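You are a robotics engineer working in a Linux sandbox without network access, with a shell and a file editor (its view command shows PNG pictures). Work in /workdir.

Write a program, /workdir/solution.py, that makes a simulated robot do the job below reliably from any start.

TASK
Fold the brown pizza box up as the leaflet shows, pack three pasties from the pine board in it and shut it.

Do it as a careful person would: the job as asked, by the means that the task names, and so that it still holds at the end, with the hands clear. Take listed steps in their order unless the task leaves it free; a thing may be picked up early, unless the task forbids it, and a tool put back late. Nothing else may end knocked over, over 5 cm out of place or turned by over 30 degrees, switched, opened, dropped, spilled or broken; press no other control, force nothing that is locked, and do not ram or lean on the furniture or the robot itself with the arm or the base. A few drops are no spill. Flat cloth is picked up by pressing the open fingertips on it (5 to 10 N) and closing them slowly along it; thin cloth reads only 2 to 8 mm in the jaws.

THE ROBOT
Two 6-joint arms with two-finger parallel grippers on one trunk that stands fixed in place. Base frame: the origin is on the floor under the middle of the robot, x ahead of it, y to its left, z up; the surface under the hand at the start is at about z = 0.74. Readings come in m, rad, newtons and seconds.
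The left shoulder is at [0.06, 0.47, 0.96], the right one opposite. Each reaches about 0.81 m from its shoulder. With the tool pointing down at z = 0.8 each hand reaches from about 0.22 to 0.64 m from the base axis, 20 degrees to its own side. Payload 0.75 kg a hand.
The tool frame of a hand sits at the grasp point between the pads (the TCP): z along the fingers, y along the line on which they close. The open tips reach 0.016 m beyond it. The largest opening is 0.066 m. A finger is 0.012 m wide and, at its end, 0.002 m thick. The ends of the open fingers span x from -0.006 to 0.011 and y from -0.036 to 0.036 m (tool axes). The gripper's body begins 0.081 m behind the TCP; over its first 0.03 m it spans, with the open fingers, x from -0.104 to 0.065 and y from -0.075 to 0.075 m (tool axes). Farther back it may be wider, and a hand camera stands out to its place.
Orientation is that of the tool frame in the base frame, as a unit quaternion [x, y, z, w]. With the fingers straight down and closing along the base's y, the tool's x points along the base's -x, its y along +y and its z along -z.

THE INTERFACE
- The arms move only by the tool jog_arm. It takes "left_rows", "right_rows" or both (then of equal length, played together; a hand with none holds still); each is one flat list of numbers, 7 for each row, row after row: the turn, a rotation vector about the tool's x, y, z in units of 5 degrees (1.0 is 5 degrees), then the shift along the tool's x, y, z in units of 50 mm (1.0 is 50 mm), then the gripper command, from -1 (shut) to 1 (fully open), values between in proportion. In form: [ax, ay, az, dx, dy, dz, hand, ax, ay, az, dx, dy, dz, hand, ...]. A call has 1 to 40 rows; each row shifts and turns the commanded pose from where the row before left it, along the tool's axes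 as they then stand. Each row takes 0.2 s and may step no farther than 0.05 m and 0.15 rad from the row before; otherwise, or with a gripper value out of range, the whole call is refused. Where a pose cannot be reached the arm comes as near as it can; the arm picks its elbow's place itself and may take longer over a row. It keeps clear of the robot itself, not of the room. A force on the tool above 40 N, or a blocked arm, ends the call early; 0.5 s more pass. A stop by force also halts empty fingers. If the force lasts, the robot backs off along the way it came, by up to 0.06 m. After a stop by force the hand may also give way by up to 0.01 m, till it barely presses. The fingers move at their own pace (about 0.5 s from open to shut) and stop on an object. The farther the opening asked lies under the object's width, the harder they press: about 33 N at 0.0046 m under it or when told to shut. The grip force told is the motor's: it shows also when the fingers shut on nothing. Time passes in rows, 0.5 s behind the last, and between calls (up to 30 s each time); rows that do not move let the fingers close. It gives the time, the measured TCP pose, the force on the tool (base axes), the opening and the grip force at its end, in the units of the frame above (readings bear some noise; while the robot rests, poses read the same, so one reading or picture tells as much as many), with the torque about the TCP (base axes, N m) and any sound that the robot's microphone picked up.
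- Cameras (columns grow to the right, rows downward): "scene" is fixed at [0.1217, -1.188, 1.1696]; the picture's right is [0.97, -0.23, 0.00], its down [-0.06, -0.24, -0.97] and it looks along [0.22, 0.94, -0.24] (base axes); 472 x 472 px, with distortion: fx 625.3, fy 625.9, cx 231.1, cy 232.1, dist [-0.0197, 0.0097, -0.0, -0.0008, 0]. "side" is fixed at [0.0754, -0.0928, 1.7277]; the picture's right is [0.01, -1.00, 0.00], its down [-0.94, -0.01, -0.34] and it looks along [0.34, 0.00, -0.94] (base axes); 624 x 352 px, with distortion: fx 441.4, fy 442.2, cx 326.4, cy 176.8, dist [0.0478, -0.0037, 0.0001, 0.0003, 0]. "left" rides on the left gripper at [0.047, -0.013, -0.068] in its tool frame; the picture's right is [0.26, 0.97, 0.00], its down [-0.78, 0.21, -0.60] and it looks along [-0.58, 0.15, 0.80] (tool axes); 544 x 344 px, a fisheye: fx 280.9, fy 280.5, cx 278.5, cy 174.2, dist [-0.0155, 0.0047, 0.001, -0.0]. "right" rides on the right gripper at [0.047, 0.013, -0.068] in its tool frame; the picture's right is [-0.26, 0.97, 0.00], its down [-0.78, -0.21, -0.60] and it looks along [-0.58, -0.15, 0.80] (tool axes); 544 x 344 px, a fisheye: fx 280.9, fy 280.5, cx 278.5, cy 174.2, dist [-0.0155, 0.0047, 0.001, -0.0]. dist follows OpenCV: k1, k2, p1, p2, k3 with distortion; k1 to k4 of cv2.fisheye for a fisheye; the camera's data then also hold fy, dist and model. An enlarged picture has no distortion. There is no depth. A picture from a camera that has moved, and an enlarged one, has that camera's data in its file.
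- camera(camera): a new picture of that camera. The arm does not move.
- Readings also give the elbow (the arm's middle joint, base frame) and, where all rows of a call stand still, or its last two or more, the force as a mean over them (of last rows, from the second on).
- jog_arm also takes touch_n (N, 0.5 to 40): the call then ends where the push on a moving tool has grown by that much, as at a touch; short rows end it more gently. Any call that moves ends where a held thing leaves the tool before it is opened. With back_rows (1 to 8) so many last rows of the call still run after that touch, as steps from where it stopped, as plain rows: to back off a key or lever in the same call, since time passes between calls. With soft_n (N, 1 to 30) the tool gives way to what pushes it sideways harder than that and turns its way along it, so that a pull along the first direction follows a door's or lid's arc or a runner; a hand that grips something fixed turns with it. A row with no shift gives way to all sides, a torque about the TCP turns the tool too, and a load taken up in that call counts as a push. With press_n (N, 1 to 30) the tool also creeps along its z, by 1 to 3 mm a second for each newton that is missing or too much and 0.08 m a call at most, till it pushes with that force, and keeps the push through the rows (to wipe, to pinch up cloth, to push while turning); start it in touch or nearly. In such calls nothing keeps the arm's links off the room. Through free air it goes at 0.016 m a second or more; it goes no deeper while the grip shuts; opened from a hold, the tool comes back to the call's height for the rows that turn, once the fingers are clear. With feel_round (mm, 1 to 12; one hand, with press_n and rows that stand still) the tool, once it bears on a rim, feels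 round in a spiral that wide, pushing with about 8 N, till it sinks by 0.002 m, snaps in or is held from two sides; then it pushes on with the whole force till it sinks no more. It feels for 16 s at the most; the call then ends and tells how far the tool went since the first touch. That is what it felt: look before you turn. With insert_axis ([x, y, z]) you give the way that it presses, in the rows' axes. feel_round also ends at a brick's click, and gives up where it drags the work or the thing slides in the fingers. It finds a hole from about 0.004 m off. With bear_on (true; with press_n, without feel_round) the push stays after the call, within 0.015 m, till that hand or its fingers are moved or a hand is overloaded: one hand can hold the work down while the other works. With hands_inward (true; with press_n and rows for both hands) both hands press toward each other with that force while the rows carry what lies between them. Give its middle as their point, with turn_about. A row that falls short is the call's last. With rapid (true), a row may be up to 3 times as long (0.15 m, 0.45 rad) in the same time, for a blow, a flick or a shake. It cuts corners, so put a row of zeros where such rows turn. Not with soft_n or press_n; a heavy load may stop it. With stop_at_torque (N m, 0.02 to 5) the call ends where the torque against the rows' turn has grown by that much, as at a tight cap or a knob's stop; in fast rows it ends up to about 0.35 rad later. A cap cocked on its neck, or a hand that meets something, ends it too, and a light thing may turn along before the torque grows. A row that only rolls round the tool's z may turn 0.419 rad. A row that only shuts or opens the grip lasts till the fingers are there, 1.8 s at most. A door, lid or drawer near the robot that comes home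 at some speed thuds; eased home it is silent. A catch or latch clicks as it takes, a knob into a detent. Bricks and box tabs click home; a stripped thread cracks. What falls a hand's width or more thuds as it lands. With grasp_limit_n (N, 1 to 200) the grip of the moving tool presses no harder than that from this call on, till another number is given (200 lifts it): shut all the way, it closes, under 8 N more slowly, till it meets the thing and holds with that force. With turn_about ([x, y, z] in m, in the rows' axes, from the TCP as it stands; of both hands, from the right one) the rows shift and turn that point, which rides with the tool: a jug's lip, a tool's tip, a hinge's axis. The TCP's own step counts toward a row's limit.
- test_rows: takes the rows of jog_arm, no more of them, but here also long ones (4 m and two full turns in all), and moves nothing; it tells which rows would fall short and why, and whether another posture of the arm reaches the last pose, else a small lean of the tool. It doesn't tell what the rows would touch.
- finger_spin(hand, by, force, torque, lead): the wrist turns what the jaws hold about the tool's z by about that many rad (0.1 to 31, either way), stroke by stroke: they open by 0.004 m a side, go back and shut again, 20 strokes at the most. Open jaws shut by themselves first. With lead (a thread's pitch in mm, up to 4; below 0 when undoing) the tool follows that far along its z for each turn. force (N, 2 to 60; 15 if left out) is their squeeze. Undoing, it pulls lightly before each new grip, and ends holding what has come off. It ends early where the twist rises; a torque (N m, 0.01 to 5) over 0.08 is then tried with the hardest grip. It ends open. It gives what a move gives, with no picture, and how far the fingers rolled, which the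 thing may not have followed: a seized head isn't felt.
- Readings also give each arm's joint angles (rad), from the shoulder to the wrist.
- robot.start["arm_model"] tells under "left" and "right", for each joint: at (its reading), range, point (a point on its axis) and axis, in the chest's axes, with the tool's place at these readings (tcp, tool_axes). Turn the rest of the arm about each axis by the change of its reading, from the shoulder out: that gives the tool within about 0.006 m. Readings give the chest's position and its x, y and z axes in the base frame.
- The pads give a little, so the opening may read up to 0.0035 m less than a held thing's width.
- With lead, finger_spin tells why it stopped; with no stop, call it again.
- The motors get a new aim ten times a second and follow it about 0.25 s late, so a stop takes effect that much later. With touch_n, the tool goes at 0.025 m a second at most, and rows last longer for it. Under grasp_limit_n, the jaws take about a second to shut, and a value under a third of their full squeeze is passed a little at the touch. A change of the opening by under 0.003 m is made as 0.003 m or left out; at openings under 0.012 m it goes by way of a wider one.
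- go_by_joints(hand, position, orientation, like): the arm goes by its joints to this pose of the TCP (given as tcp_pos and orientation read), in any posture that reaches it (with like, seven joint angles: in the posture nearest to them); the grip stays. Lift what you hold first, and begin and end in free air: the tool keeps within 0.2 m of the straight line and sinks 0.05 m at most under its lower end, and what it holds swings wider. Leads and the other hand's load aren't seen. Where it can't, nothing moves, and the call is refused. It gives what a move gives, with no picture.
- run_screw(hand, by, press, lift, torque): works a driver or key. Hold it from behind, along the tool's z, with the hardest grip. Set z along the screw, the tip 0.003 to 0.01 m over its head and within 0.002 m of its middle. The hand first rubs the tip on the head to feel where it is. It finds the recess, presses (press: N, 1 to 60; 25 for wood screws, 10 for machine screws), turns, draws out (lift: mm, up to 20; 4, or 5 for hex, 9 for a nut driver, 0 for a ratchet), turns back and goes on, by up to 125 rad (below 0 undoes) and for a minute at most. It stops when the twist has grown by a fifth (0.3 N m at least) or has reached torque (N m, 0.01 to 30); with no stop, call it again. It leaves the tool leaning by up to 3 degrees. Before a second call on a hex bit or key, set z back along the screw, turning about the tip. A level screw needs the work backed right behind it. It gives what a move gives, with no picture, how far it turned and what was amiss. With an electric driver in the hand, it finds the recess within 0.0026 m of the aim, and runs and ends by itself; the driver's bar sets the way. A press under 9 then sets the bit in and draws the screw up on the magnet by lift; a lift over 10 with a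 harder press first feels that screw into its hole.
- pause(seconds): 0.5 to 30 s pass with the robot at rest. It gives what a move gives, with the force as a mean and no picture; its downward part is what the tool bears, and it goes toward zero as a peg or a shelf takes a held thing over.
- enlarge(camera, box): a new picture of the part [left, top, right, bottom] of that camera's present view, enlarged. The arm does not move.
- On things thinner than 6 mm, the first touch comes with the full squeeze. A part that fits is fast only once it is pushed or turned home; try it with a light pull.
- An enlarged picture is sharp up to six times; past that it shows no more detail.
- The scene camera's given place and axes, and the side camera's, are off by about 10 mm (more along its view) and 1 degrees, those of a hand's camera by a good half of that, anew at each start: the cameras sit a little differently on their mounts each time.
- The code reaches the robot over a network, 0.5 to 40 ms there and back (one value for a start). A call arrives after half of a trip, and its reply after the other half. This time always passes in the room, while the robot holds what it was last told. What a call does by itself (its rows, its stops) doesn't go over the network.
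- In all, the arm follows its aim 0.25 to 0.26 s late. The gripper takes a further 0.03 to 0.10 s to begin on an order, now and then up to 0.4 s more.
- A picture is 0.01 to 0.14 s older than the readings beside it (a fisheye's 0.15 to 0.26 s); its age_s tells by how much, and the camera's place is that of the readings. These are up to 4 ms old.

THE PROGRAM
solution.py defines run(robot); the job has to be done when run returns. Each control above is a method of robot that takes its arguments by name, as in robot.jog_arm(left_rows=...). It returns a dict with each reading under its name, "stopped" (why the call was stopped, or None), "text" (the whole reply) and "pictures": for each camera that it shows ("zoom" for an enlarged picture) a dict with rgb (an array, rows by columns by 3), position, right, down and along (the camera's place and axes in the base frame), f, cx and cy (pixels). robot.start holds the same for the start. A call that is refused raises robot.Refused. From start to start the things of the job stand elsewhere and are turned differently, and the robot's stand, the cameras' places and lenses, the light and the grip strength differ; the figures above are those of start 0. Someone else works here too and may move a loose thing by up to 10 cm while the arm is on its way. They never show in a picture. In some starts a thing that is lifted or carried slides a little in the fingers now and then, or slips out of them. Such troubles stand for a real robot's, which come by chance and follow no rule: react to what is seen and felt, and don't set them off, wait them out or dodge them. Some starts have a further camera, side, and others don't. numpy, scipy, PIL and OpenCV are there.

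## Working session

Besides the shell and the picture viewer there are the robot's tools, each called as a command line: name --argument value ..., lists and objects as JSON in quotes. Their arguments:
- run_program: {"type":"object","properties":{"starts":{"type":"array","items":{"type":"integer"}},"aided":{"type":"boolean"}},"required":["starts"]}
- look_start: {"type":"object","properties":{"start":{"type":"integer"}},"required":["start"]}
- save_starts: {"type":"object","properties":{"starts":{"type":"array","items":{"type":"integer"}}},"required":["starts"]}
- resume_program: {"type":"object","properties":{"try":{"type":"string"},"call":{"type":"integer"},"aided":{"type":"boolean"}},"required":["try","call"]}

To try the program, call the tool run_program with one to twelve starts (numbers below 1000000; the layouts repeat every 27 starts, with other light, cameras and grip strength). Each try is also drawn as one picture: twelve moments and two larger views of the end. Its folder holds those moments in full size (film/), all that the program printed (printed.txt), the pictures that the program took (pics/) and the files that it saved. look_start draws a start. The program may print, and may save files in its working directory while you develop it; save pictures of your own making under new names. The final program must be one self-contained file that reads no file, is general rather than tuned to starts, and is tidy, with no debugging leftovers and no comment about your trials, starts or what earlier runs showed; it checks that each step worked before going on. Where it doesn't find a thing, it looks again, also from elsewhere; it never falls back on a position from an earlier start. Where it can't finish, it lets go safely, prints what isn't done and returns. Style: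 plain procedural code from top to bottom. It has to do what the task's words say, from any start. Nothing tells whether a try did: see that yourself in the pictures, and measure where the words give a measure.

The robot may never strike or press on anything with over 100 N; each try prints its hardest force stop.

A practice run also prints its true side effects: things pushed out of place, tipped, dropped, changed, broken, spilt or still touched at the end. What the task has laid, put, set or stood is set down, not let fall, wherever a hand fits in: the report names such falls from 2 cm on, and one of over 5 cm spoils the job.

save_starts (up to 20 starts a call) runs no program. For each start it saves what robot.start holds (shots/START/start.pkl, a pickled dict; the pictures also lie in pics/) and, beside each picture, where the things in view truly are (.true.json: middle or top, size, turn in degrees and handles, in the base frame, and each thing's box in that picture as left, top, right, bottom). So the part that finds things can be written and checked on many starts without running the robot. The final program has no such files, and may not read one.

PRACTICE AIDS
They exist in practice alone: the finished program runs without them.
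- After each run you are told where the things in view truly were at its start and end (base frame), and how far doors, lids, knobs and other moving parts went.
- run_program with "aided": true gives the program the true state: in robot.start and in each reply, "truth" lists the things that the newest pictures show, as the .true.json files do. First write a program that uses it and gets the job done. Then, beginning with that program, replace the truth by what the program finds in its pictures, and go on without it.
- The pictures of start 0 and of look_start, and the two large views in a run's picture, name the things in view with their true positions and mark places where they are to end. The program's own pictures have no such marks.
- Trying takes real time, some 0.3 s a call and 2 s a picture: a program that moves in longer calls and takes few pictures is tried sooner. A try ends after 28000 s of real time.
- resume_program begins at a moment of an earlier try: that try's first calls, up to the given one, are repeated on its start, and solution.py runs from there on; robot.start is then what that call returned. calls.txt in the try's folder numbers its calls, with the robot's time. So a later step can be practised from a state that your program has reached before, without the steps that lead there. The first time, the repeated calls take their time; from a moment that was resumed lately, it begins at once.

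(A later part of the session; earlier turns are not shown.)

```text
truly, parts that move: brown pizza box left side turns from 90 (shut) to 0 (open) degrees: 0 at the start, 0 to 144.5 on the way, 89.2 at the end; brown pizza box inner wall turns from 90 (shut) to 0 (open) degrees: 0 at the start, 0 to 109.2 on the way, 89.3 at the end; brown pizza box wall top turns from 90 (shut) to 0 (open) degrees: -0 at the start, -0 to 98.2 on the way, 89.9 at the end; brown pizza box left front ear turns from 90 (shut) to 0 (open) degrees: -0 at the start, -23.3 to 156.7 on the way, 89.6 at the end; brown pizza box right front ear turns from 90 (shut) to 0 (open) degrees: -0 at the start, -27.9 to 162.9 on the way, 89.6 at the end; brown pizza box left back ear turns from 90 (shut) to 0 (open) degrees: 0 at the start, -23.3 to 166.9 on the way, 89.4 at the end; brown pizza box front wall turns from 90 (shut) to 0 (open) degrees: -0 at the start, -0 to 90.5 on the way, 89.4 at the end; brown pizza box back wall turns from 90 (shut) to 0 (open) degrees: -0 at the start, -0.4 to 90.5 on the way, 87.4 at the end
The box is folded, packed and shut.

start 503: the program ran to its end; ended at 712 s after 376 calls; force stops 1, the hardest at 40 N; side effects: none; picture: runs/097_start503/film.png
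truly, at the start (base frame, m): brown pizza box middle [0.398, 0.023, 0.741], turned 18.0 degrees; pasty middle [0.471, -0.305, 0.764], turned -99.0 degrees; brown pizza box inside top [0.397, 0.024, 0.743], turned 18.0 degrees; pasty middle [0.551, -0.311, 0.764], turned -91.0 degrees; pasty middle [0.391, -0.299, 0.764], turned -88.0 degrees; brown pizza box left side middle [0.287, -0.012, 0.741], turned to 0.0 degrees (shut 90.0, open 0.0); brown pizza box left back ear middle [0.251, 0.102, 0.741], turned to 0.0 degrees (shut 90.0, open 0.0); brown pizza box back wall middle [0.361, 0.138, 0.741], turned to -0.0 degrees (shut 90.0, open 0.0); brown pizza box left front ear middle [0.325, -0.129, 0.741], turned to -0.0 degrees (shut 90.0, open 0.0); pine board middle [0.471, -0.305, 0.746], turned -94.0 degrees; brown pizza box front wall middle [0.434, -0.093, 0.741], turned to -0.0 degrees (shut 90.0, open 0.0); brown pizza box left lid wing middle [0.224, 0.219, 0.741], turned to 0.0 degrees (shut 90.0, open 0.0); brown pizza box wall top middle [0.442, -0.119, 0.741], turned to -0.0 degrees (shut 90.0, open 0.0); brown pizza box right side middle [0.508, 0.058, 0.741], turned to 0.0 degrees (shut 90.0, open 0.0); brown pizza box inner wall middle [0.451, -0.144, 0.741], turned to 0.0 degrees (shut 90.0, open 0.0); brown pizza box lid middle [0.326, 0.248, 0.741], turned to 0.0 degrees (shut 90.0, open 0.0)
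truly, at the end (base frame, m): brown pizza box middle [0.373, -0.06, 0.741], turned -1.0 degrees; pasty middle [0.373, -0.001, 0.755], turned 178.0 degrees; brown pizza box inside top [0.374, -0.058, 0.743], turned -1.0 degrees; pasty middle [0.34, -0.085, 0.755], turned -93.0 degrees; pasty middle [0.403, -0.088, 0.755], turned -92.0 degrees; brown pizza box wall top middle [0.372, -0.153, 0.79], turned to 89.1 degrees (shut 90.0, open 0.0); brown pizza box front wall middle [0.372, -0.157, 0.766], turned to 89.4 degrees (shut 90.0, open 0.0); brown pizza box lid flap middle [0.372, -0.145, 0.768], turned to 86.6 degrees (shut 90.0, open 0.0); brown pizza box inner wall middle [0.372, -0.149, 0.766], turned to 90.1 degrees (shut 90.0, open 0.0); brown pizza box left front ear middle [0.309, -0.152, 0.766], turned to 89.6 degrees (shut 90.0, open 0.0); brown pizza box right front ear middle [0.434, -0.154, 0.766], turned to 89.6 degrees (shut 90.0, open 0.0); brown pizza box lid middle [0.374, -0.053, 0.789], turned to 93.1 degrees (shut 90.0, open 0.0); brown pizza box left lid wing middle [0.288, -0.054, 0.77], turned to 95.6 degrees (shut 90.0, open 0.0); brown pizza box left side middle [0.282, -0.058, 0.766], turned to 89.3 degrees (shut 90.0, open 0.0); brown pizza box right lid wing middle [0.459, -0.057, 0.77], turned to 95.7 degrees (shut 90.0, open 0.0); brown pizza box right side middle [0.465, -0.062, 0.766], turned to 89.3 degrees (shut 90.0, open 0.0)
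truly, parts that move: brown pizza box left side turns from 90 (shut) to 0 (open) degrees: 0 at the start, 0 to 146.8 on the way, 89.3 at the end; brown pizza box left back ear turns from 90 (shut) to 0 (open) degrees: 0 at the start, -28 to 167.4 on the way, 89.4 at the end; brown pizza box back wall turns from 90 (shut) to 0 (open) degrees: -0 at the start, -0.3 to 90.5 on the way, 87.4 at the end; brown pizza box left front ear turns from 90 (shut) to 0 (open) degrees: -0 at the start, -27.9 to 154.6 on the way, 89.6 at the end; brown pizza box front wall turns from 90 (shut) to 0 (open) degrees: -0 at the start, -0 to 90.5 on the way, 89.4 at the end; brown pizza box left lid wing turns from 90 (shut) to 0 (open) degrees: 0 at the start, -0.2 to 172 on the way, 95.6 at the end; brown pizza box wall top turns from 90 (shut) to 0 (open) degrees: -0 at the start, -0.1 to 97.6 on the way, 89.1 at the end; brown pizza box right side turns from 90 (shut) to 0 (open) degrees: 0 at the start, 0 to 145.4 on the way, 89.3 at the end
stroke: stopped in row 19 (left hand): the force on the tool passed its limit at 40 N (the readings are from after the stop); the commanded pose is now the measured one
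The box is folded, packed and shut.

start 504: the program ran to its end; ended at 734 s after 399 calls; force stops 0; side effects: none; picture: runs/097_start504/film.png
truly, at the start (base frame, m): brown pizza box middle [0.384, -0.023, 0.741], turned -29.0 degrees; pasty middle [0.395, -0.308, 0.764], turned -79.0 degrees; brown pizza box inside top [0.384, -0.022, 0.743], turned -29.0 degrees; pasty middle [0.475, -0.301, 0.764], turned -90.0 degrees; pasty middle [0.554, -0.295, 0.764], turned -82.0 degrees; brown pizza box left side middle [0.283, 0.033, 0.741], turned to 0.0 degrees (shut 90.0, open 0.0); brown pizza box back wall middle [0.443, 0.082, 0.741], turned to -0.0 degrees (shut 90.0, open 0.0); brown pizza box left back ear middle [0.342, 0.138, 0.741], turned to 0.0 degrees (shut 90.0, open 0.0); brown pizza box front wall middle [0.324, -0.129, 0.741], turned to -0.0 degrees (shut 90.0, open 0.0); brown pizza box left front ear middle [0.223, -0.073, 0.741], turned to -0.0 degrees (shut 90.0, open 0.0); brown pizza box right side middle [0.484, -0.08, 0.741], turned to 0.0 degrees (shut 90.0, open 0.0); brown pizza box wall top middle [0.311, -0.152, 0.741], turned to -0.0 degrees (shut 90.0, open 0.0); brown pizza box inner wall middle [0.298, -0.176, 0.741], turned to 0.0 degrees (shut 90.0, open 0.0); brown pizza box right back ear middle [0.543, 0.025, 0.741], turned to 0.0 degrees (shut 90.0, open 0.0); brown pizza box right front ear middle [0.424, -0.186, 0.741], turned to -0.0 degrees (shut 90.0, open 0.0); brown pizza box lid middle [0.499, 0.183, 0.741], turned to 0.0 degrees (shut 90.0, open 0.0)
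truly, at the end (base frame, m): brown pizza box middle [0.38, -0.047, 0.741], turned 0.0 degrees; pasty middle [0.379, 0.009, 0.755], turned -180.0 degrees; brown pizza box inside top [0.38, -0.045, 0.743], turned 0.0 degrees; pasty middle [0.347, -0.073, 0.755], turned -90.0 degrees; pasty middle [0.412, -0.071, 0.755], turned -91.0 degrees; brown pizza box wall top middle [0.38, -0.141, 0.79], turned to 89.8 degrees (shut 90.0, open 0.0); brown pizza box lid flap middle [0.38, -0.132, 0.771], turned to 87.4 degrees (shut 90.0, open 0.0); brown pizza box front wall middle [0.38, -0.144, 0.766], turned to 89.4 degrees (shut 90.0, open 0.0); brown pizza box inner wall middle [0.38, -0.137, 0.766], turned to 89.3 degrees (shut 90.0, open 0.0); brown pizza box left front ear middle [0.317, -0.141, 0.766], turned to 89.6 degrees (shut 90.0, open 0.0); brown pizza box right front ear middle [0.442, -0.14, 0.766], turned to 89.6 degrees (shut 90.0, open 0.0); brown pizza box lid middle [0.38, -0.04, 0.79], turned to 92.2 degrees (shut 90.0, open 0.0); brown pizza box left lid wing middle [0.294, -0.044, 0.771], turned to 95.4 degrees (shut 90.0, open 0.0); brown pizza box left side middle [0.288, -0.047, 0.766], turned to 89.2 degrees (shut 90.0, open 0.0); brown pizza box right lid wing middle [0.465, -0.043, 0.771], turned to 95.5 degrees (shut 90.0, open 0.0); brown pizza box right side middle [0.471, -0.047, 0.766], turned to 89.2 degrees (shut 90.0, open 0.0)
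truly, parts that move: brown pizza box left side turns from 90 (shut) to 0 (open) degrees: 0 at the start, 0 to 146.4 on the way, 89.2 at the end; brown pizza box back wall turns from 90 (shut) to 0 (open) degrees: -0 at the start, -0.5 to 90.5 on the way, 87.5 at the end; brown pizza box left back ear turns from 90 (shut) to 0 (open) degrees: 0 at the start, -27.9 to 165.7 on the way, 89.4 at the end; brown pizza box front wall turns from 90 (shut) to 0 (open) degrees: -0 at the start, -0 to 90.5 on the way, 89.4 at the end; brown pizza box left front ear turns from 90 (shut) to 0 (open) degrees: -0 at the start, -27.9 to 155.4 on the way, 89.6 at the end; brown pizza box right side turns from 90 (shut) to 0 (open) degrees: 0 at the start, 0 to 147.1 on the way, 89.2 at the end; brown pizza box wall top turns from 90 (shut) to 0 (open) degrees: -0 at the start, -0 to 97.9 on the way, 89.8 at the end; brown pizza box inner wall turns from 90 (shut) to 0 (open) degrees: 0 at the start, 0 to 108.5 on the way, 89.3 at the end
The box is folded, packed and shut.

start 505: the program ran to its end; ended at 711 s after 377 calls; force stops 0; side effects: none; picture: runs/097_start505/film.png
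truly, at the start (base frame, m): brown pizza box middle [0.432, 0.007, 0.741], turned -12.0 degrees; pasty middle [0.449, -0.332, 0.764], turned -86.0 degrees; brown pizza box inside top [0.432, 0.009, 0.743], turned -12.0 degrees; pasty middle [0.37, -0.345, 0.764], turned -75.0 degrees; pasty middle [0.528, -0.319, 0.764], turned -78.0 degrees; brown pizza box left side middle [0.319, 0.032, 0.741], turned to 0.0 degrees (shut 90.0, open 0.0); brown pizza box left front ear middle [0.293, -0.088, 0.741], turned to -0.0 degrees (shut 90.0, open 0.0); brown pizza box left back ear middle [0.345, 0.149, 0.741], turned to 0.0 degrees (shut 90.0, open 0.0); pine board middle [0.449, -0.332, 0.746], turned -81.0 degrees; brown pizza box front wall middle [0.407, -0.111, 0.741], turned to -0.0 degrees (shut 90.0, open 0.0); brown pizza box back wall middle [0.458, 0.125, 0.741], turned to -0.0 degrees (shut 90.0, open 0.0); brown pizza box wall top middle [0.401, -0.137, 0.741], turned to -0.0 degrees (shut 90.0, open 0.0); brown pizza box inner wall middle [0.395, -0.164, 0.741], turned to 0.0 degrees (shut 90.0, open 0.0); brown pizza box right side middle [0.545, -0.017, 0.741], turned to 0.0 degrees (shut 90.0, open 0.0); brown pizza box right front ear middle [0.519, -0.137, 0.741], turned to -0.0 degrees (shut 90.0, open 0.0); brown pizza box right back ear middle [0.57, 0.101, 0.741], turned to 0.0 degrees (shut 90.0, open 0.0)
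truly, at the end (base frame, m): brown pizza box middle [0.371, -0.049, 0.741], turned -1.0 degrees; pasty middle [0.371, 0.008, 0.755], turned 178.0 degrees; brown pizza box inside top [0.371, -0.047, 0.743], turned -1.0 degrees; pasty middle [0.335, -0.075, 0.755], turned -92.0 degrees; pasty middle [0.405, -0.075, 0.755], turned -92.0 degrees; brown pizza box wall top middle [0.369, -0.142, 0.79], turned to 89.3 degrees (shut 90.0, open 0.0); brown pizza box lid flap middle [0.369, -0.134, 0.77], turned to 87.1 degrees (shut 90.0, open 0.0); brown pizza box front wall middle [0.369, -0.146, 0.766], turned to 89.4 degrees (shut 90.0, open 0.0); brown pizza box inner wall middle [0.369, -0.138, 0.766], turned to 89.9 degrees (shut 90.0, open 0.0); brown pizza box left front ear middle [0.307, -0.141, 0.766], turned to 89.6 degrees (shut 90.0, open 0.0); brown pizza box right front ear middle [0.432, -0.143, 0.766], turned to 89.6 degrees (shut 90.0, open 0.0); brown pizza box lid middle [0.371, -0.042, 0.79], turned to 92.5 degrees (shut 90.0, open 0.0); brown pizza box left lid wing middle [0.286, -0.043, 0.771], turned to 95.4 degrees (shut 90.0, open 0.0); brown pizza box left side middle [0.279, -0.047, 0.766], turned to 89.2 degrees (shut 90.0, open 0.0); brown pizza box right lid wing middle [0.456, -0.046, 0.771], turned to 95.4 degrees (shut 90.0, open 0.0); brown pizza box right side middle [0.463, -0.05, 0.766], turned to 89.2 degrees (shut 90.0, open 0.0)
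truly, parts that move: brown pizza box left side turns from 90 (shut) to 0 (open) degrees: 0 at the start, 0 to 146.9 on the way, 89.2 at the end; brown pizza box left front ear turns from 90 (shut) to 0 (open) degrees: -0 at the start, -28.3 to 154.5 on the way, 89.6 at the end; brown pizza box left back ear turns from 90 (shut) to 0 (open) degrees: 0 at the start, -28.3 to 168.1 on the way, 89.4 at the end; brown pizza box front wall turns from 90 (shut) to 0 (open) degrees: -0 at the start, -0 to 90.5 on the way, 89.4 at the end; brown pizza box back wall turns from 90 (shut) to 0 (open) degrees: -0 at the start, -0.5 to 90.5 on the way, 87.4 at the end; brown pizza box wall top turns from 90 (shut) to 0 (open) degrees: -0 at the start, -0 to 98.3 on the way, 89.3 at the end; brown pizza box inner wall turns from 90 (shut) to 0 (open) degrees: 0 at the start, 0 to 112.2 on the way, 89.9 at the end; brown pizza box right side turns from 90 (shut) to 0 (open) degrees: 0 at the start, 0 to 145.1 on the way, 89.2 at the end
The box is folded, packed and shut.

start 506: the program ran to its end; ended at 768 s after 418 calls; force stops 0; side effects: none; picture: runs/097_start506/film.png
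truly, at the start (base frame, m): brown pizza box middle [0.4, 0.013, 0.741], turned -13.0 degrees; pasty middle [0.313, -0.337, 0.764], turned -82.0 degrees; brown pizza box inside top [0.4, 0.015, 0.743], turned -13.0 degrees; pasty middle [0.393, -0.335, 0.764], turned -93.0 degrees; pasty middle [0.473, -0.333, 0.764], turned -85.0 degrees; brown pizza box left side middle [0.287, 0.039, 0.741], turned to 0.0 degrees (shut 90.0, open 0.0); brown pizza box left front ear middle [0.26, -0.081, 0.741], turned to -0.0 degrees (shut 90.0, open 0.0); brown pizza box front wall middle [0.373, -0.105, 0.741], turned to -0.0 degrees (shut 90.0, open 0.0); brown pizza box wall top middle [0.367, -0.131, 0.741], turned to -0.0 degrees (shut 90.0, open 0.0); brown pizza box inner wall middle [0.361, -0.158, 0.741], turned to 0.0 degrees (shut 90.0, open 0.0); brown pizza box left back ear middle [0.314, 0.156, 0.741], turned to 0.0 degrees (shut 90.0, open 0.0); brown pizza box back wall middle [0.426, 0.131, 0.741], turned to -0.0 degrees (shut 90.0, open 0.0); brown pizza box right side middle [0.513, -0.012, 0.741], turned to 0.0 degrees (shut 90.0, open 0.0); brown pizza box right front ear middle [0.485, -0.132, 0.741], turned to -0.0 degrees (shut 90.0, open 0.0); pine board middle [0.393, -0.335, 0.746], turned -88.0 degrees; brown pizza box right back ear middle [0.539, 0.105, 0.741], turned to 0.0 degrees (shut 90.0, open 0.0)
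truly, at the end (base frame, m): brown pizza box middle [0.377, -0.053, 0.741], turned 0.0 degrees; pasty middle [0.376, 0.001, 0.755], turned 180.0 degrees; brown pizza box inside top [0.377, -0.052, 0.743], turned 0.0 degrees; pasty middle [0.344, -0.08, 0.755], turned -91.0 degrees; pasty middle [0.41, -0.08, 0.755], turned -91.0 degrees; brown pizza box wall top middle [0.376, -0.147, 0.789], turned to 90.6 degrees (shut 90.0, open 0.0); brown pizza box lid flap middle [0.376, -0.139, 0.771], turned to 87.2 degrees (shut 90.0, open 0.0); brown pizza box front wall middle [0.376, -0.15, 0.766], turned to 89.4 degrees (shut 90.0, open 0.0); brown pizza box inner wall middle [0.376, -0.143, 0.766], turned to 88.6 degrees (shut 90.0, open 0.0); brown pizza box left front ear middle [0.314, -0.146, 0.766], turned to 89.6 degrees (shut 90.0, open 0.0); brown pizza box right front ear middle [0.439, -0.147, 0.766], turned to 89.6 degrees (shut 90.0, open 0.0); brown pizza box lid middle [0.377, -0.046, 0.79], turned to 92.4 degrees (shut 90.0, open 0.0); brown pizza box left lid wing middle [0.291, -0.049, 0.771], turned to 95.0 degrees (shut 90.0, open 0.0); brown pizza box left side middle [0.285, -0.053, 0.766], turned to 89.2 degrees (shut 90.0, open 0.0); brown pizza box right lid wing middle [0.462, -0.05, 0.771], turned to 95.6 degrees (shut 90.0, open 0.0); brown pizza box right side middle [0.468, -0.054, 0.766], turned to 89.8 degrees (shut 90.0, open 0.0)
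truly, parts that move: brown pizza box left side turns from 90 (shut) to 0 (open) degrees: 0 at the start, 0 to 144.1 on the way, 89.2 at the end; brown pizza box left front ear turns from 90 (shut) to 0 (open) degrees: -0 at the start, -22.1 to 154.2 on the way, 89.6 at the end; brown pizza box front wall turns from 90 (shut) to 0 (open) degrees: -0 at the start, -0 to 90.6 on the way, 89.4 at the end; brown pizza box wall top turns from 90 (shut) to 0 (open) degrees: -0 at the start, -0 to 97.3 on the way, 90.6 at the end; brown pizza box inner wall turns from 90 (shut) to 0 (open) degrees: 0 at the start, 0 to 113.2 on the way, 88.6 at the end; brown pizza box left back ear turns from 90 (shut) to 0 (open) degrees: 0 at the start, -22.2 to 168.8 on the way, 89.4 at the end; brown pizza box back wall turns from 90 (shut) to 0 (open) degrees: -0 at the start, -0.6 to 90.5 on the way, 87.4 at the end; brown pizza box right side turns from 90 (shut) to 0 (open) degrees: 0 at the start, 0 to 146.1 on the way, 89.8 at the end
carry_pasty: stopped in row 5 (right hand): the held thing left the tool; the commanded pose is now the measured one
The box is folded, packed and shut.

start 507: the program ran to its end; ended at 731 s after 391 calls; force stops 0; side effects: none; picture: runs/097_start507/film.png
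truly, at the start (base frame, m): brown pizza box middle [0.42, 0.001, 0.741], turned 2.0 degrees; pasty middle [0.396, -0.36, 0.764], turned -114.0 degrees; brown pizza box inside top [0.42, 0.002, 0.743], turned 2.0 degrees; pasty middle [0.321, -0.333, 0.764], turned -103.0 degrees; pasty middle [0.472, -0.386, 0.764], turned -106.0 degrees; brown pizza box left side middle [0.304, -0.003, 0.741], turned to 0.0 degrees (shut 90.0, open 0.0); brown pizza box left front ear middle [0.308, -0.125, 0.741], turned to -0.0 degrees (shut 90.0, open 0.0); brown pizza box left back ear middle [0.301, 0.118, 0.741], turned to 0.0 degrees (shut 90.0, open 0.0); brown pizza box front wall middle [0.423, -0.12, 0.741], turned to -0.0 degrees (shut 90.0, open 0.0); brown pizza box wall top middle [0.424, -0.147, 0.741], turned to -0.0 degrees (shut 90.0, open 0.0); brown pizza box inner wall middle [0.425, -0.174, 0.741], turned to 0.0 degrees (shut 90.0, open 0.0); brown pizza box back wall middle [0.416, 0.121, 0.741], turned to -0.0 degrees (shut 90.0, open 0.0); pine board middle [0.396, -0.36, 0.746], turned -109.0 degrees; brown pizza box right side middle [0.535, 0.004, 0.741], turned to 0.0 degrees (shut 90.0, open 0.0); brown pizza box right front ear middle [0.539, -0.118, 0.741], turned to -0.0 degrees (shut 90.0, open 0.0); brown pizza box left lid wing middle [0.307, 0.237, 0.741], turned to 0.0 degrees (shut 90.0, open 0.0)
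truly, at the end (base frame, m): brown pizza box middle [0.379, -0.052, 0.741], turned 0.0 degrees; pasty middle [0.378, 0.006, 0.755], turned 180.0 degrees; brown pizza box inside top [0.379, -0.05, 0.743], turned 0.0 degrees; pasty middle [0.345, -0.078, 0.755], turned -90.0 degrees; pasty middle [0.412, -0.076, 0.755], turned -90.0 degrees; brown pizza box wall top middle [0.379, -0.145, 0.79], turned to 90.1 degrees (shut 90.0, open 0.0); brown pizza box lid flap middle [0.379, -0.137, 0.771], turned to 87.2 degrees (shut 90.0, open 0.0); brown pizza box front wall middle [0.379, -0.148, 0.766], turned to 89.4 degrees (shut 90.0, open 0.0); brown pizza box inner wall middle [0.379, -0.141, 0.766], turned to 89.1 degrees (shut 90.0, open 0.0); brown pizza box left front ear middle [0.316, -0.145, 0.766], turned to 89.6 degrees (shut 90.0, open 0.0); brown pizza box right front ear middle [0.441, -0.145, 0.766], turned to 89.6 degrees (shut 90.0, open 0.0); brown pizza box lid middle [0.379, -0.044, 0.79], turned to 92.4 degrees (shut 90.0, open 0.0); brown pizza box left lid wing middle [0.294, -0.047, 0.771], turned to 95.6 degrees (shut 90.0, open 0.0); brown pizza box left side middle [0.287, -0.051, 0.766], turned to 89.2 degrees (shut 90.0, open 0.0); brown pizza box right lid wing middle [0.464, -0.048, 0.771], turned to 95.1 degrees (shut 90.0, open 0.0); brown pizza box right side middle [0.471, -0.052, 0.766], turned to 89.2 degrees (shut 90.0, open 0.0)
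truly, parts that move: brown pizza box left side turns from 90 (shut) to 0 (open) degrees: 0 at the start, 0 to 147.1 on the way, 89.2 at the end; brown pizza box left front ear turns from 90 (shut) to 0 (open) degrees: -0 at the start, -27.9 to 156 on the way, 89.6 at the end; brown pizza box left back ear turns from 90 (shut) to 0 (open) degrees: 0 at the start, -28.6 to 170.4 on the way, 89.4 at the end; brown pizza box front wall turns from 90 (shut) to 0 (open) degrees: -0 at the start, -0 to 90.5 on the way, 89.4 at the end; brown pizza box wall top turns from 90 (shut) to 0 (open) degrees: -0 at the start, -0 to 97.1 on the way, 90.1 at the end; brown pizza box inner wall turns from 90 (shut) to 0 (open) degrees: 0 at the start, 0 to 110.7 on the way, 89.1 at the end; brown pizza box back wall turns from 90 (shut) to 0 (open) degrees: -0 at the start, -0.7 to 90.5 on the way, 87.4 at the end; brown pizza box right side turns from 90 (shut) to 0 (open) degrees: 0 at the start, 0 to 145.7 on the way, 89.2 at the end
The box is folded, packed and shut.

start 508: the program ran to its end; ended at 736 s after 387 calls; force stops 0; side effects: none; picture: runs/097_start508/film.png
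truly, at the start (base frame, m): brown pizza box middle [0.422, 0.022, 0.741], turned 34.0 degrees; pasty middle [0.496, -0.321, 0.764], turned -70.0 degrees; brown pizza box inside top [0.421, 0.024, 0.743], turned 34.0 degrees; pasty middle [0.344, -0.369, 0.764], turned -67.0 degrees; pasty middle [0.42, -0.345, 0.764], turned -78.0 degrees; pine board middle [0.42, -0.345, 0.746], turned -73.0 degrees; brown pizza box left front ear middle [0.394, -0.143, 0.741], turned to -0.0 degrees (shut 90.0, open 0.0); brown pizza box left back ear middle [0.259, 0.059, 0.741], turned to 0.0 degrees (shut 90.0, open 0.0); brown pizza box left side middle [0.326, -0.042, 0.741], turned to 0.0 degrees (shut 90.0, open 0.0); brown pizza box back wall middle [0.355, 0.123, 0.741], turned to -0.0 degrees (shut 90.0, open 0.0); brown pizza box left lid wing middle [0.201, 0.163, 0.741], turned to 0.0 degrees (shut 90.0, open 0.0); brown pizza box inner wall middle [0.519, -0.123, 0.741], turned to 0.0 degrees (shut 90.0, open 0.0); brown pizza box wall top middle [0.504, -0.101, 0.741], turned to -0.0 degrees (shut 90.0, open 0.0); brown pizza box front wall middle [0.489, -0.078, 0.741], turned to -0.0 degrees (shut 90.0, open 0.0); brown pizza box lid middle [0.291, 0.219, 0.741], turned to 0.0 degrees (shut 90.0, open 0.0); brown pizza box right back ear middle [0.451, 0.187, 0.741], turned to 0.0 degrees (shut 90.0, open 0.0)
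truly, at the end (base frame, m): brown pizza box middle [0.374, -0.053, 0.741], turned -1.0 degrees; pasty middle [0.37, 0.005, 0.755], turned 180.0 degrees; brown pizza box inside top [0.374, -0.051, 0.743], turned -1.0 degrees; pasty middle [0.339, -0.08, 0.755], turned -91.0 degrees; pasty middle [0.405, -0.08, 0.755], turned -92.0 degrees; brown pizza box wall top middle [0.373, -0.146, 0.79], turned to 89.5 degrees (shut 90.0, open 0.0); brown pizza box lid flap middle [0.373, -0.138, 0.771], turned to 87.3 degrees (shut 90.0, open 0.0); brown pizza box front wall middle [0.373, -0.15, 0.766], turned to 89.4 degrees (shut 90.0, open 0.0); brown pizza box inner wall middle [0.373, -0.142, 0.766], turned to 89.7 degrees (shut 90.0, open 0.0); brown pizza box left front ear middle [0.31, -0.146, 0.766], turned to 89.6 degrees (shut 90.0, open 0.0); brown pizza box right front ear middle [0.435, -0.147, 0.766], turned to 89.6 degrees (shut 90.0, open 0.0); brown pizza box lid middle [0.374, -0.046, 0.79], turned to 92.3 degrees (shut 90.0, open 0.0); brown pizza box left lid wing middle [0.289, -0.048, 0.771], turned to 96.0 degrees (shut 90.0, open 0.0); brown pizza box left side middle [0.282, -0.052, 0.766], turned to 89.2 degrees (shut 90.0, open 0.0); brown pizza box right lid wing middle [0.459, -0.05, 0.771], turned to 96.2 degrees (shut 90.0, open 0.0); brown pizza box right side middle [0.466, -0.054, 0.766], turned to 89.2 degrees (shut 90.0, open 0.0)
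truly, parts that move: brown pizza box left front ear turns from 90 (shut) to 0 (open) degrees: -0 at the start, -28.4 to 155.1 on the way, 89.6 at the end; brown pizza box left back ear turns from 90 (shut) to 0 (open) degrees: 0 at the start, -30.7 to 165.4 on the way, 89.4 at the end; brown pizza box left side turns from 90 (shut) to 0 (open) degrees: 0 at the start, 0 to 147.4 on the way, 89.2 at the end; brown pizza box back wall turns from 90 (shut) to 0 (open) degrees: -0 at the start, -0.3 to 90.5 on the way, 87.5 at the end; brown pizza box left lid wing turns from 90 (shut) to 0 (open) degrees: 0 at the start, -0.1 to 172 on the way, 96 at the end; brown pizza box inner wall turns from 90 (shut) to 0 (open) degrees: 0 at the start, 0 to 109.5 on the way, 89.7 at the end; brown pizza box wall top turns from 90 (shut) to 0 (open) degrees: -0 at the start, -0 to 98.1 on the way, 89.5 at the end; brown pizza box front wall turns from 90 (shut) to 0 (open) degrees: -0 at the start, -0 to 90.6 on the way, 89.4 at the end
The box is folded, packed and shut.

start 509: the program ran to its end; ended at 725 s after 389 calls; force stops 0; side effects: none; picture: runs/097_start509/film.png
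truly, at the start (base frame, m): brown pizza box middle [0.338, -0.041, 0.741], turned 13.0 degrees; pasty middle [0.398, -0.307, 0.764], turned -90.0 degrees; brown pizza box inside top [0.337, -0.039, 0.743], turned 13.0 degrees; pasty middle [0.477, -0.3, 0.764], turned -82.0 degrees; pasty middle [0.318, -0.314, 0.764], turned -79.0 degrees; brown pizza box left side middle [0.225, -0.067, 0.741], turned to 0.0 degrees (shut 90.0, open 0.0); brown pizza box back wall middle [0.31, 0.077, 0.741], turned to -0.0 degrees (shut 90.0, open 0.0); brown pizza box left back ear middle [0.198, 0.05, 0.741], turned to 0.0 degrees (shut 90.0, open 0.0); brown pizza box right side middle [0.45, -0.015, 0.741], turned to 0.0 degrees (shut 90.0, open 0.0); brown pizza box front wall middle [0.365, -0.159, 0.741], turned to -0.0 degrees (shut 90.0, open 0.0); brown pizza box left front ear middle [0.253, -0.187, 0.741], turned to -0.0 degrees (shut 90.0, open 0.0); brown pizza box right back ear middle [0.423, 0.102, 0.741], turned to 0.0 degrees (shut 90.0, open 0.0); brown pizza box wall top middle [0.371, -0.185, 0.741], turned to -0.0 degrees (shut 90.0, open 0.0); brown pizza box lid middle [0.284, 0.189, 0.741], turned to 0.0 degrees (shut 90.0, open 0.0); brown pizza box left lid wing middle [0.18, 0.168, 0.741], turned to 0.0 degrees (shut 90.0, open 0.0); pine board middle [0.398, -0.307, 0.746], turned -85.0 degrees
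truly, at the end (base frame, m): brown pizza box middle [0.38, -0.049, 0.741], turned 0.0 degrees; pasty middle [0.38, 0.006, 0.755], turned 179.0 degrees; brown pizza box inside top [0.38, -0.047, 0.743], turned 0.0 degrees; pasty middle [0.346, -0.074, 0.755], turned -91.0 degrees; pasty middle [0.41, -0.076, 0.755], turned -91.0 degrees; brown pizza box wall top middle [0.38, -0.143, 0.79], turned to 90.0 degrees (shut 90.0, open 0.0); brown pizza box lid flap middle [0.38, -0.134, 0.77], turned to 87.1 degrees (shut 90.0, open 0.0); brown pizza box front wall middle [0.38, -0.146, 0.766], turned to 89.4 degrees (shut 90.0, open 0.0); brown pizza box inner wall middle [0.38, -0.139, 0.766], turned to 89.2 degrees (shut 90.0, open 0.0); brown pizza box left front ear middle [0.317, -0.142, 0.766], turned to 89.6 degrees (shut 90.0, open 0.0); brown pizza box right front ear middle [0.442, -0.143, 0.766], turned to 89.6 degrees (shut 90.0, open 0.0); brown pizza box lid middle [0.38, -0.042, 0.79], turned to 92.4 degrees (shut 90.0, open 0.0); brown pizza box left lid wing middle [0.295, -0.045, 0.771], turned to 95.0 degrees (shut 90.0, open 0.0); brown pizza box left side middle [0.288, -0.049, 0.766], turned to 89.2 degrees (shut 90.0, open 0.0); pine board middle [0.397, -0.307, 0.746], turned -85.0 degrees; brown pizza box right lid wing middle [0.465, -0.045, 0.771], turned to 95.5 degrees (shut 90.0, open 0.0)
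truly, parts that move: brown pizza box left side turns from 90 (shut) to 0 (open) degrees: 0 at the start, 0 to 146 on the way, 89.2 at the end; brown pizza box back wall turns from 90 (shut) to 0 (open) degrees: -0 at the start, -0.6 to 90.5 on the way, 87.4 at the end; brown pizza box left back ear turns from 90 (shut) to 0 (open) degrees: 0 at the start, -27.2 to 170.1 on the way, 89.4 at the end; brown pizza box right side turns from 90 (shut) to 0 (open) degrees: 0 at the start, 0 to 146.9 on the way, 89.2 at the end; brown pizza box front wall turns from 90 (shut) to 0 (open) degrees: -0 at the start, -0 to 90.5 on the way, 89.4 at the end; brown pizza box left front ear turns from 90 (shut) to 0 (open) degrees: -0 at the start, -26.1 to 159.2 on the way, 89.6 at the end; brown pizza box right back ear turns from 90 (shut) to 0 (open) degrees: 0 at the start, -28.1 to 166.5 on the way, 89.4 at the end; brown pizza box wall top turns from 90 (shut) to 0 (open) degrees: -0 at the start, -0 to 96.9 on the way, 90 at the end
The box is folded, packed and shut.

start 510: the program ran to its end; ended at 737 s after 391 calls; force stops 0; side effects: none; picture: runs/097_start510/film.png
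truly, at the start (base frame, m): brown pizza box middle [0.438, -0.01, 0.741], turned 21.0 degrees; pasty middle [0.498, -0.332, 0.764], turned -91.0 degrees; brown pizza box inside top [0.438, -0.009, 0.743], turned 21.0 degrees; pasty middle [0.418, -0.326, 0.764], turned -99.0 degrees; pasty middle [0.338, -0.321, 0.764], turned -88.0 degrees; pine board middle [0.418, -0.326, 0.746], turned -94.0 degrees; brown pizza box left side middle [0.33, -0.053, 0.741], turned to 0.0 degrees (shut 90.0, open 0.0); brown pizza box left back ear middle [0.287, 0.059, 0.741], turned to 0.0 degrees (shut 90.0, open 0.0); brown pizza box back wall middle [0.394, 0.102, 0.741], turned to -0.0 degrees (shut 90.0, open 0.0); brown pizza box left front ear middle [0.375, -0.167, 0.741], turned to -0.0 degrees (shut 90.0, open 0.0); brown pizza box left lid wing middle [0.252, 0.174, 0.741], turned to 0.0 degrees (shut 90.0, open 0.0); brown pizza box inner wall middle [0.502, -0.174, 0.741], turned to 0.0 degrees (shut 90.0, open 0.0); brown pizza box front wall middle [0.482, -0.123, 0.741], turned to -0.0 degrees (shut 90.0, open 0.0); brown pizza box lid middle [0.352, 0.21, 0.741], turned to 0.0 degrees (shut 90.0, open 0.0); brown pizza box wall top middle [0.492, -0.148, 0.741], turned to -0.0 degrees (shut 90.0, open 0.0); brown pizza box right side middle [0.546, 0.032, 0.741], turned to 0.0 degrees (shut 90.0, open 0.0)
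truly, at the end (base frame, m): brown pizza box middle [0.378, -0.057, 0.741], turned -1.0 degrees; pasty middle [0.378, 0.001, 0.755], turned 180.0 degrees; brown pizza box inside top [0.378, -0.056, 0.743], turned -1.0 degrees; pasty middle [0.343, -0.086, 0.755], turned -90.0 degrees; pasty middle [0.411, -0.085, 0.755], turned -90.0 degrees; brown pizza box wall top middle [0.377, -0.151, 0.79], turned to 89.6 degrees (shut 90.0, open 0.0); brown pizza box lid flap middle [0.377, -0.143, 0.77], turned to 87.3 degrees (shut 90.0, open 0.0); brown pizza box front wall middle [0.377, -0.154, 0.766], turned to 89.4 degrees (shut 90.0, open 0.0); brown pizza box inner wall middle [0.377, -0.147, 0.766], turned to 89.6 degrees (shut 90.0, open 0.0); brown pizza box left front ear middle [0.315, -0.15, 0.766], turned to 89.6 degrees (shut 90.0, open 0.0); brown pizza box right front ear middle [0.44, -0.151, 0.766], turned to 89.6 degrees (shut 90.0, open 0.0); brown pizza box lid middle [0.378, -0.05, 0.79], turned to 92.3 degrees (shut 90.0, open 0.0); brown pizza box left lid wing middle [0.293, -0.053, 0.771], turned to 95.6 degrees (shut 90.0, open 0.0); brown pizza box left side middle [0.286, -0.056, 0.766], turned to 89.2 degrees (shut 90.0, open 0.0); brown pizza box right lid wing middle [0.463, -0.054, 0.771], turned to 95.7 degrees (shut 90.0, open 0.0); pine board middle [0.416, -0.326, 0.746], turned -94.0 degrees
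truly, parts that move: brown pizza box left side turns from 90 (shut) to 0 (open) degrees: 0 at the start, 0 to 147.2 on the way, 89.2 at the end; brown pizza box left back ear turns from 90 (shut) to 0 (open) degrees: 0 at the start, -29.9 to 166.5 on the way, 89.4 at the end; brown pizza box back wall turns from 90 (shut) to 0 (open) degrees: -0 at the start, -0.1 to 90.5 on the way, 87.5 at the end; brown pizza box left front ear turns from 90 (shut) to 0 (open) degrees: -0 at the start, -28 to 156.4 on the way, 89.6 at the end; brown pizza box left lid wing turns from 90 (shut) to 0 (open) degrees: 0 at the start, 0 to 172 on the way, 95.6 at the end; brown pizza box inner wall turns from 90 (shut) to 0 (open) degrees: 0 at the start, 0 to 109.2 on the way, 89.6 at the end; brown pizza box front wall turns from 90 (shut) to 0 (open) degrees: -0 at the start, -0 to 90.6 on the way, 89.4 at the end; brown pizza box lid turns from 90 (shut) to 0 (open) degrees: 0 at the start, -4.6 to 92.3 on the way, 92.3 at the end
The box is folded, packed and shut.

start 511: the program ran to its end; ended at 744 s after 395 calls; force stops 0; side effects: none; picture: runs/097_start511/film.png
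truly, at the start (base frame, m): brown pizza box middle [0.436, 0.016, 0.741], turned 23.0 degrees; pasty middle [0.473, -0.354, 0.764], turned -105.0 degrees; brown pizza box inside top [0.435, 0.018, 0.743], turned 23.0 degrees; pasty middle [0.322, -0.303, 0.764], turned -102.0 degrees; pasty middle [0.398, -0.328, 0.764], turned -113.0 degrees; pine board middle [0.398, -0.328, 0.746], turned -108.0 degrees; brown pizza box left side middle [0.33, -0.03, 0.741], turned to 0.0 degrees (shut 90.0, open 0.0); brown pizza box left back ear middle [0.282, 0.081, 0.741], turned to 0.0 degrees (shut 90.0, open 0.0); brown pizza box back wall middle [0.388, 0.127, 0.741], turned to -0.0 degrees (shut 90.0, open 0.0); brown pizza box left front ear middle [0.379, -0.142, 0.741], turned to -0.0 degrees (shut 90.0, open 0.0); brown pizza box front wall middle [0.484, -0.095, 0.741], turned to -0.0 degrees (shut 90.0, open 0.0); brown pizza box right side middle [0.542, 0.062, 0.741], turned to 0.0 degrees (shut 90.0, open 0.0); brown pizza box wall top middle [0.495, -0.12, 0.741], turned to -0.0 degrees (shut 90.0, open 0.0); brown pizza box left lid wing middle [0.244, 0.194, 0.741], turned to 0.0 degrees (shut 90.0, open 0.0); brown pizza box right back ear middle [0.494, 0.172, 0.741], turned to 0.0 degrees (shut 90.0, open 0.0); brown pizza box lid middle [0.342, 0.233, 0.741], turned to 0.0 degrees (shut 90.0, open 0.0)
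truly, at the end (base frame, m): brown pizza box middle [0.376, -0.06, 0.741], turned -2.0 degrees; pasty middle [0.378, -0.003, 0.755], turned 177.0 degrees; brown pizza box inside top [0.376, -0.058, 0.743], turned -2.0 degrees; pasty middle [0.343, -0.084, 0.755], turned -94.0 degrees; pasty middle [0.409, -0.086, 0.755], turned -93.0 degrees; brown pizza box wall top middle [0.373, -0.153, 0.79], turned to 90.2 degrees (shut 90.0, open 0.0); brown pizza box front wall middle [0.372, -0.157, 0.766], turned to 89.4 degrees (shut 90.0, open 0.0); brown pizza box lid flap middle [0.373, -0.145, 0.768], turned to 86.6 degrees (shut 90.0, open 0.0); brown pizza box inner wall middle [0.373, -0.149, 0.766], turned to 88.9 degrees (shut 90.0, open 0.0); brown pizza box left front ear middle [0.31, -0.151, 0.766], turned to 89.6 degrees (shut 90.0, open 0.0); brown pizza box right front ear middle [0.435, -0.156, 0.766], turned to 89.6 degrees (shut 90.0, open 0.0); brown pizza box lid middle [0.377, -0.053, 0.789], turned to 93.1 degrees (shut 90.0, open 0.0); brown pizza box left lid wing middle [0.291, -0.052, 0.77], turned to 95.8 degrees (shut 90.0, open 0.0); brown pizza box left side middle [0.285, -0.056, 0.766], turned to 89.3 degrees (shut 90.0, open 0.0); brown pizza box right lid wing middle [0.461, -0.059, 0.77], turned to 95.7 degrees (shut 90.0, open 0.0); pine board middle [0.397, -0.328, 0.746], turned -109.0 degrees
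truly, parts that move: brown pizza box left side turns from 90 (shut) to 0 (open) degrees: 0 at the start, 0 to 145.4 on the way, 89.3 at the end; brown pizza box left back ear turns from 90 (shut) to 0 (open) degrees: 0 at the start, -25.7 to 168.6 on the way, 89.4 at the end; brown pizza box back wall turns from 90 (shut) to 0 (open) degrees: -0 at the start, -0.3 to 90.5 on the way, 87.4 at the end; brown pizza box left front ear turns from 90 (shut) to 0 (open) degrees: -0 at the start, -25.8 to 153 on the way, 89.6 at the end; brown pizza box front wall turns from 90 (shut) to 0 (open) degrees: -0 at the start, -0 to 90.6 on the way, 89.4 at the end; brown pizza box right side turns from 90 (shut) to 0 (open) degrees: 0 at the start, 0 to 146.6 on the way, 89.3 at the end; brown pizza box wall top turns from 90 (shut) to 0 (open) degrees: -0 at the start, -0 to 97.5 on the way, 90.2 at the end; brown pizza box left lid wing turns from 90 (shut) to 0 (open) degrees: 0 at the start, -0.4 to 172 on the way, 95.8 at the end
The box is folded, packed and shut.
```

View /workdir/runs/097_start506/film.png

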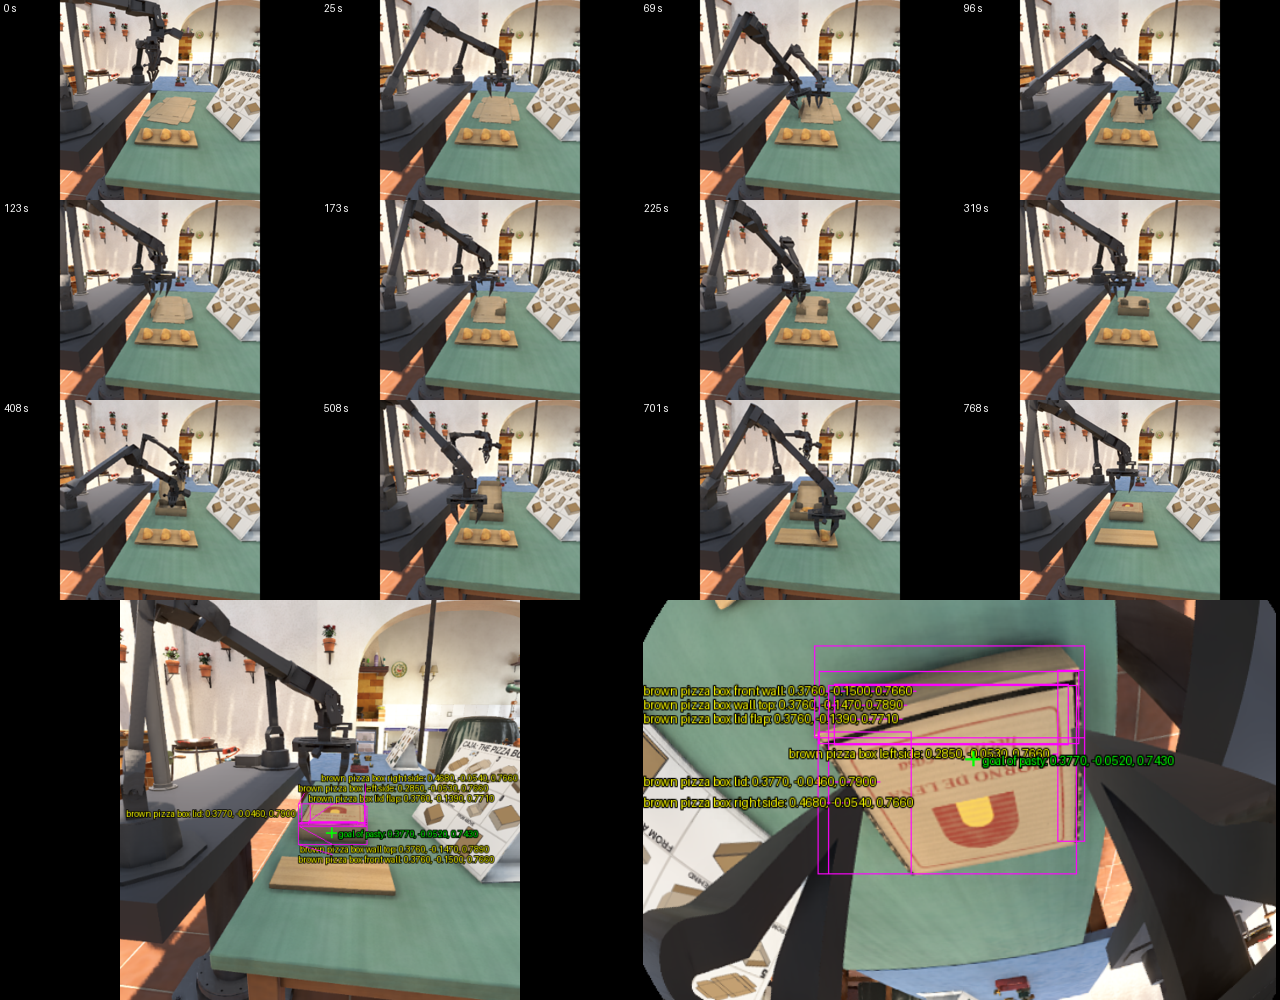

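```bash
cd /workdir; for d in runs/097_*; do echo $d $(cat $d/printed.txt | cut -c1-90 | tr '\n' '|'); done; ls runs/097_start506 runs/097_start506/film; grep -n -i "thud\|fell\|left the tool" runs/097_*/calls.txt | cut -c1-200 | head -20
```

```text
runs/097_start500 carry_pasty: the pasty is not between the fingers|The box is folded, packed and shut.|
runs/097_start501 The box is folded, packed and shut.|
runs/097_start502 The box is folded, packed and shut.|
runs/097_start503 stroke: stopped in row 19 (left hand): the force on the tool passed its limit at 40 N (the|The box is folded, packed and shut.|
runs/097_start504 The box is folded, packed and shut.|
runs/097_start505 The box is folded, packed and shut.|
runs/097_start506 carry_pasty: stopped in row 5 (right hand): the held thing left the tool; the commanded po|The box is folded, packed and shut.|
runs/097_start507 The box is folded, packed and shut.|
runs/097_start508 The box is folded, packed and shut.|
runs/097_start509 The box is folded, packed and shut.|
runs/097_start510 The box is folded, packed and shut.|
runs/097_start511 The box is folded, packed and shut.|
runs/097_start506:
calls.txt
film
film.png
pics
printed.txt
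solution.py

runs/097_start506/film:
00_0s.png
01_25s.png
02_69s.png
03_96s.png
04_123s.png
05_173s.png
06_225s.png
07_319s.png
08_408s.png
09_508s.png
10_701s.png
11_768s.png
```

```bash
cd /workdir; sed -n 1,32p runs/097_start503/calls.txt | cut -c1-170; cat runs/091_start422/printed.txt | cut -c1-150; grep -l "stroke: stopped" runs/*/printed.txt runs/*/log.txt 2>/dev/null | tail -30; grep -l "sweep_wall: stopped" runs/*/printed.txt runs/*/log.txt 2>/dev/null | tail -30
```

```text
1 2.6 s jog_arm
2 2.7 s camera
3 3.5 s camera
4 8.0 s jog_arm
5 8.0 s camera
6 8.3 s camera
7 10.4 s jog_arm
8 10.5 s camera
9 10.7 s camera
10 13.5 s jog_arm
11 13.5 s camera
12 13.8 s camera
13 15.8 s jog_arm
14 15.8 s camera
15 16.0 s camera
16 18.5 s jog_arm
17 22.8 s jog_arm
18 23.9 s jog_arm
19 25.3 s jog_arm
20 26.9 s jog_arm
21 28.0 s jog_arm
22 29.4 s jog_arm
23 30.9 s jog_arm
24 32.5 s jog_arm
25 32.6 s camera
26 32.7 s camera
27 35.1 s jog_arm
28 38.1 s jog_arm
29 39.3 s jog_arm
30 41.5 s jog_arm
31 41.5 s camera
32 41.6 s camera
stroke: stopped in row 18 (left hand): the force on the tool passed its limit at 40 N (the readings are from after the stop); the commanded pose is no
The box is folded, packed and shut.
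runs/066_start10/printed.txt
runs/091_start422/printed.txt
runs/097_start503/printed.txt
runs/082_start302/log.txt
runs/088_start305/log.txt
```

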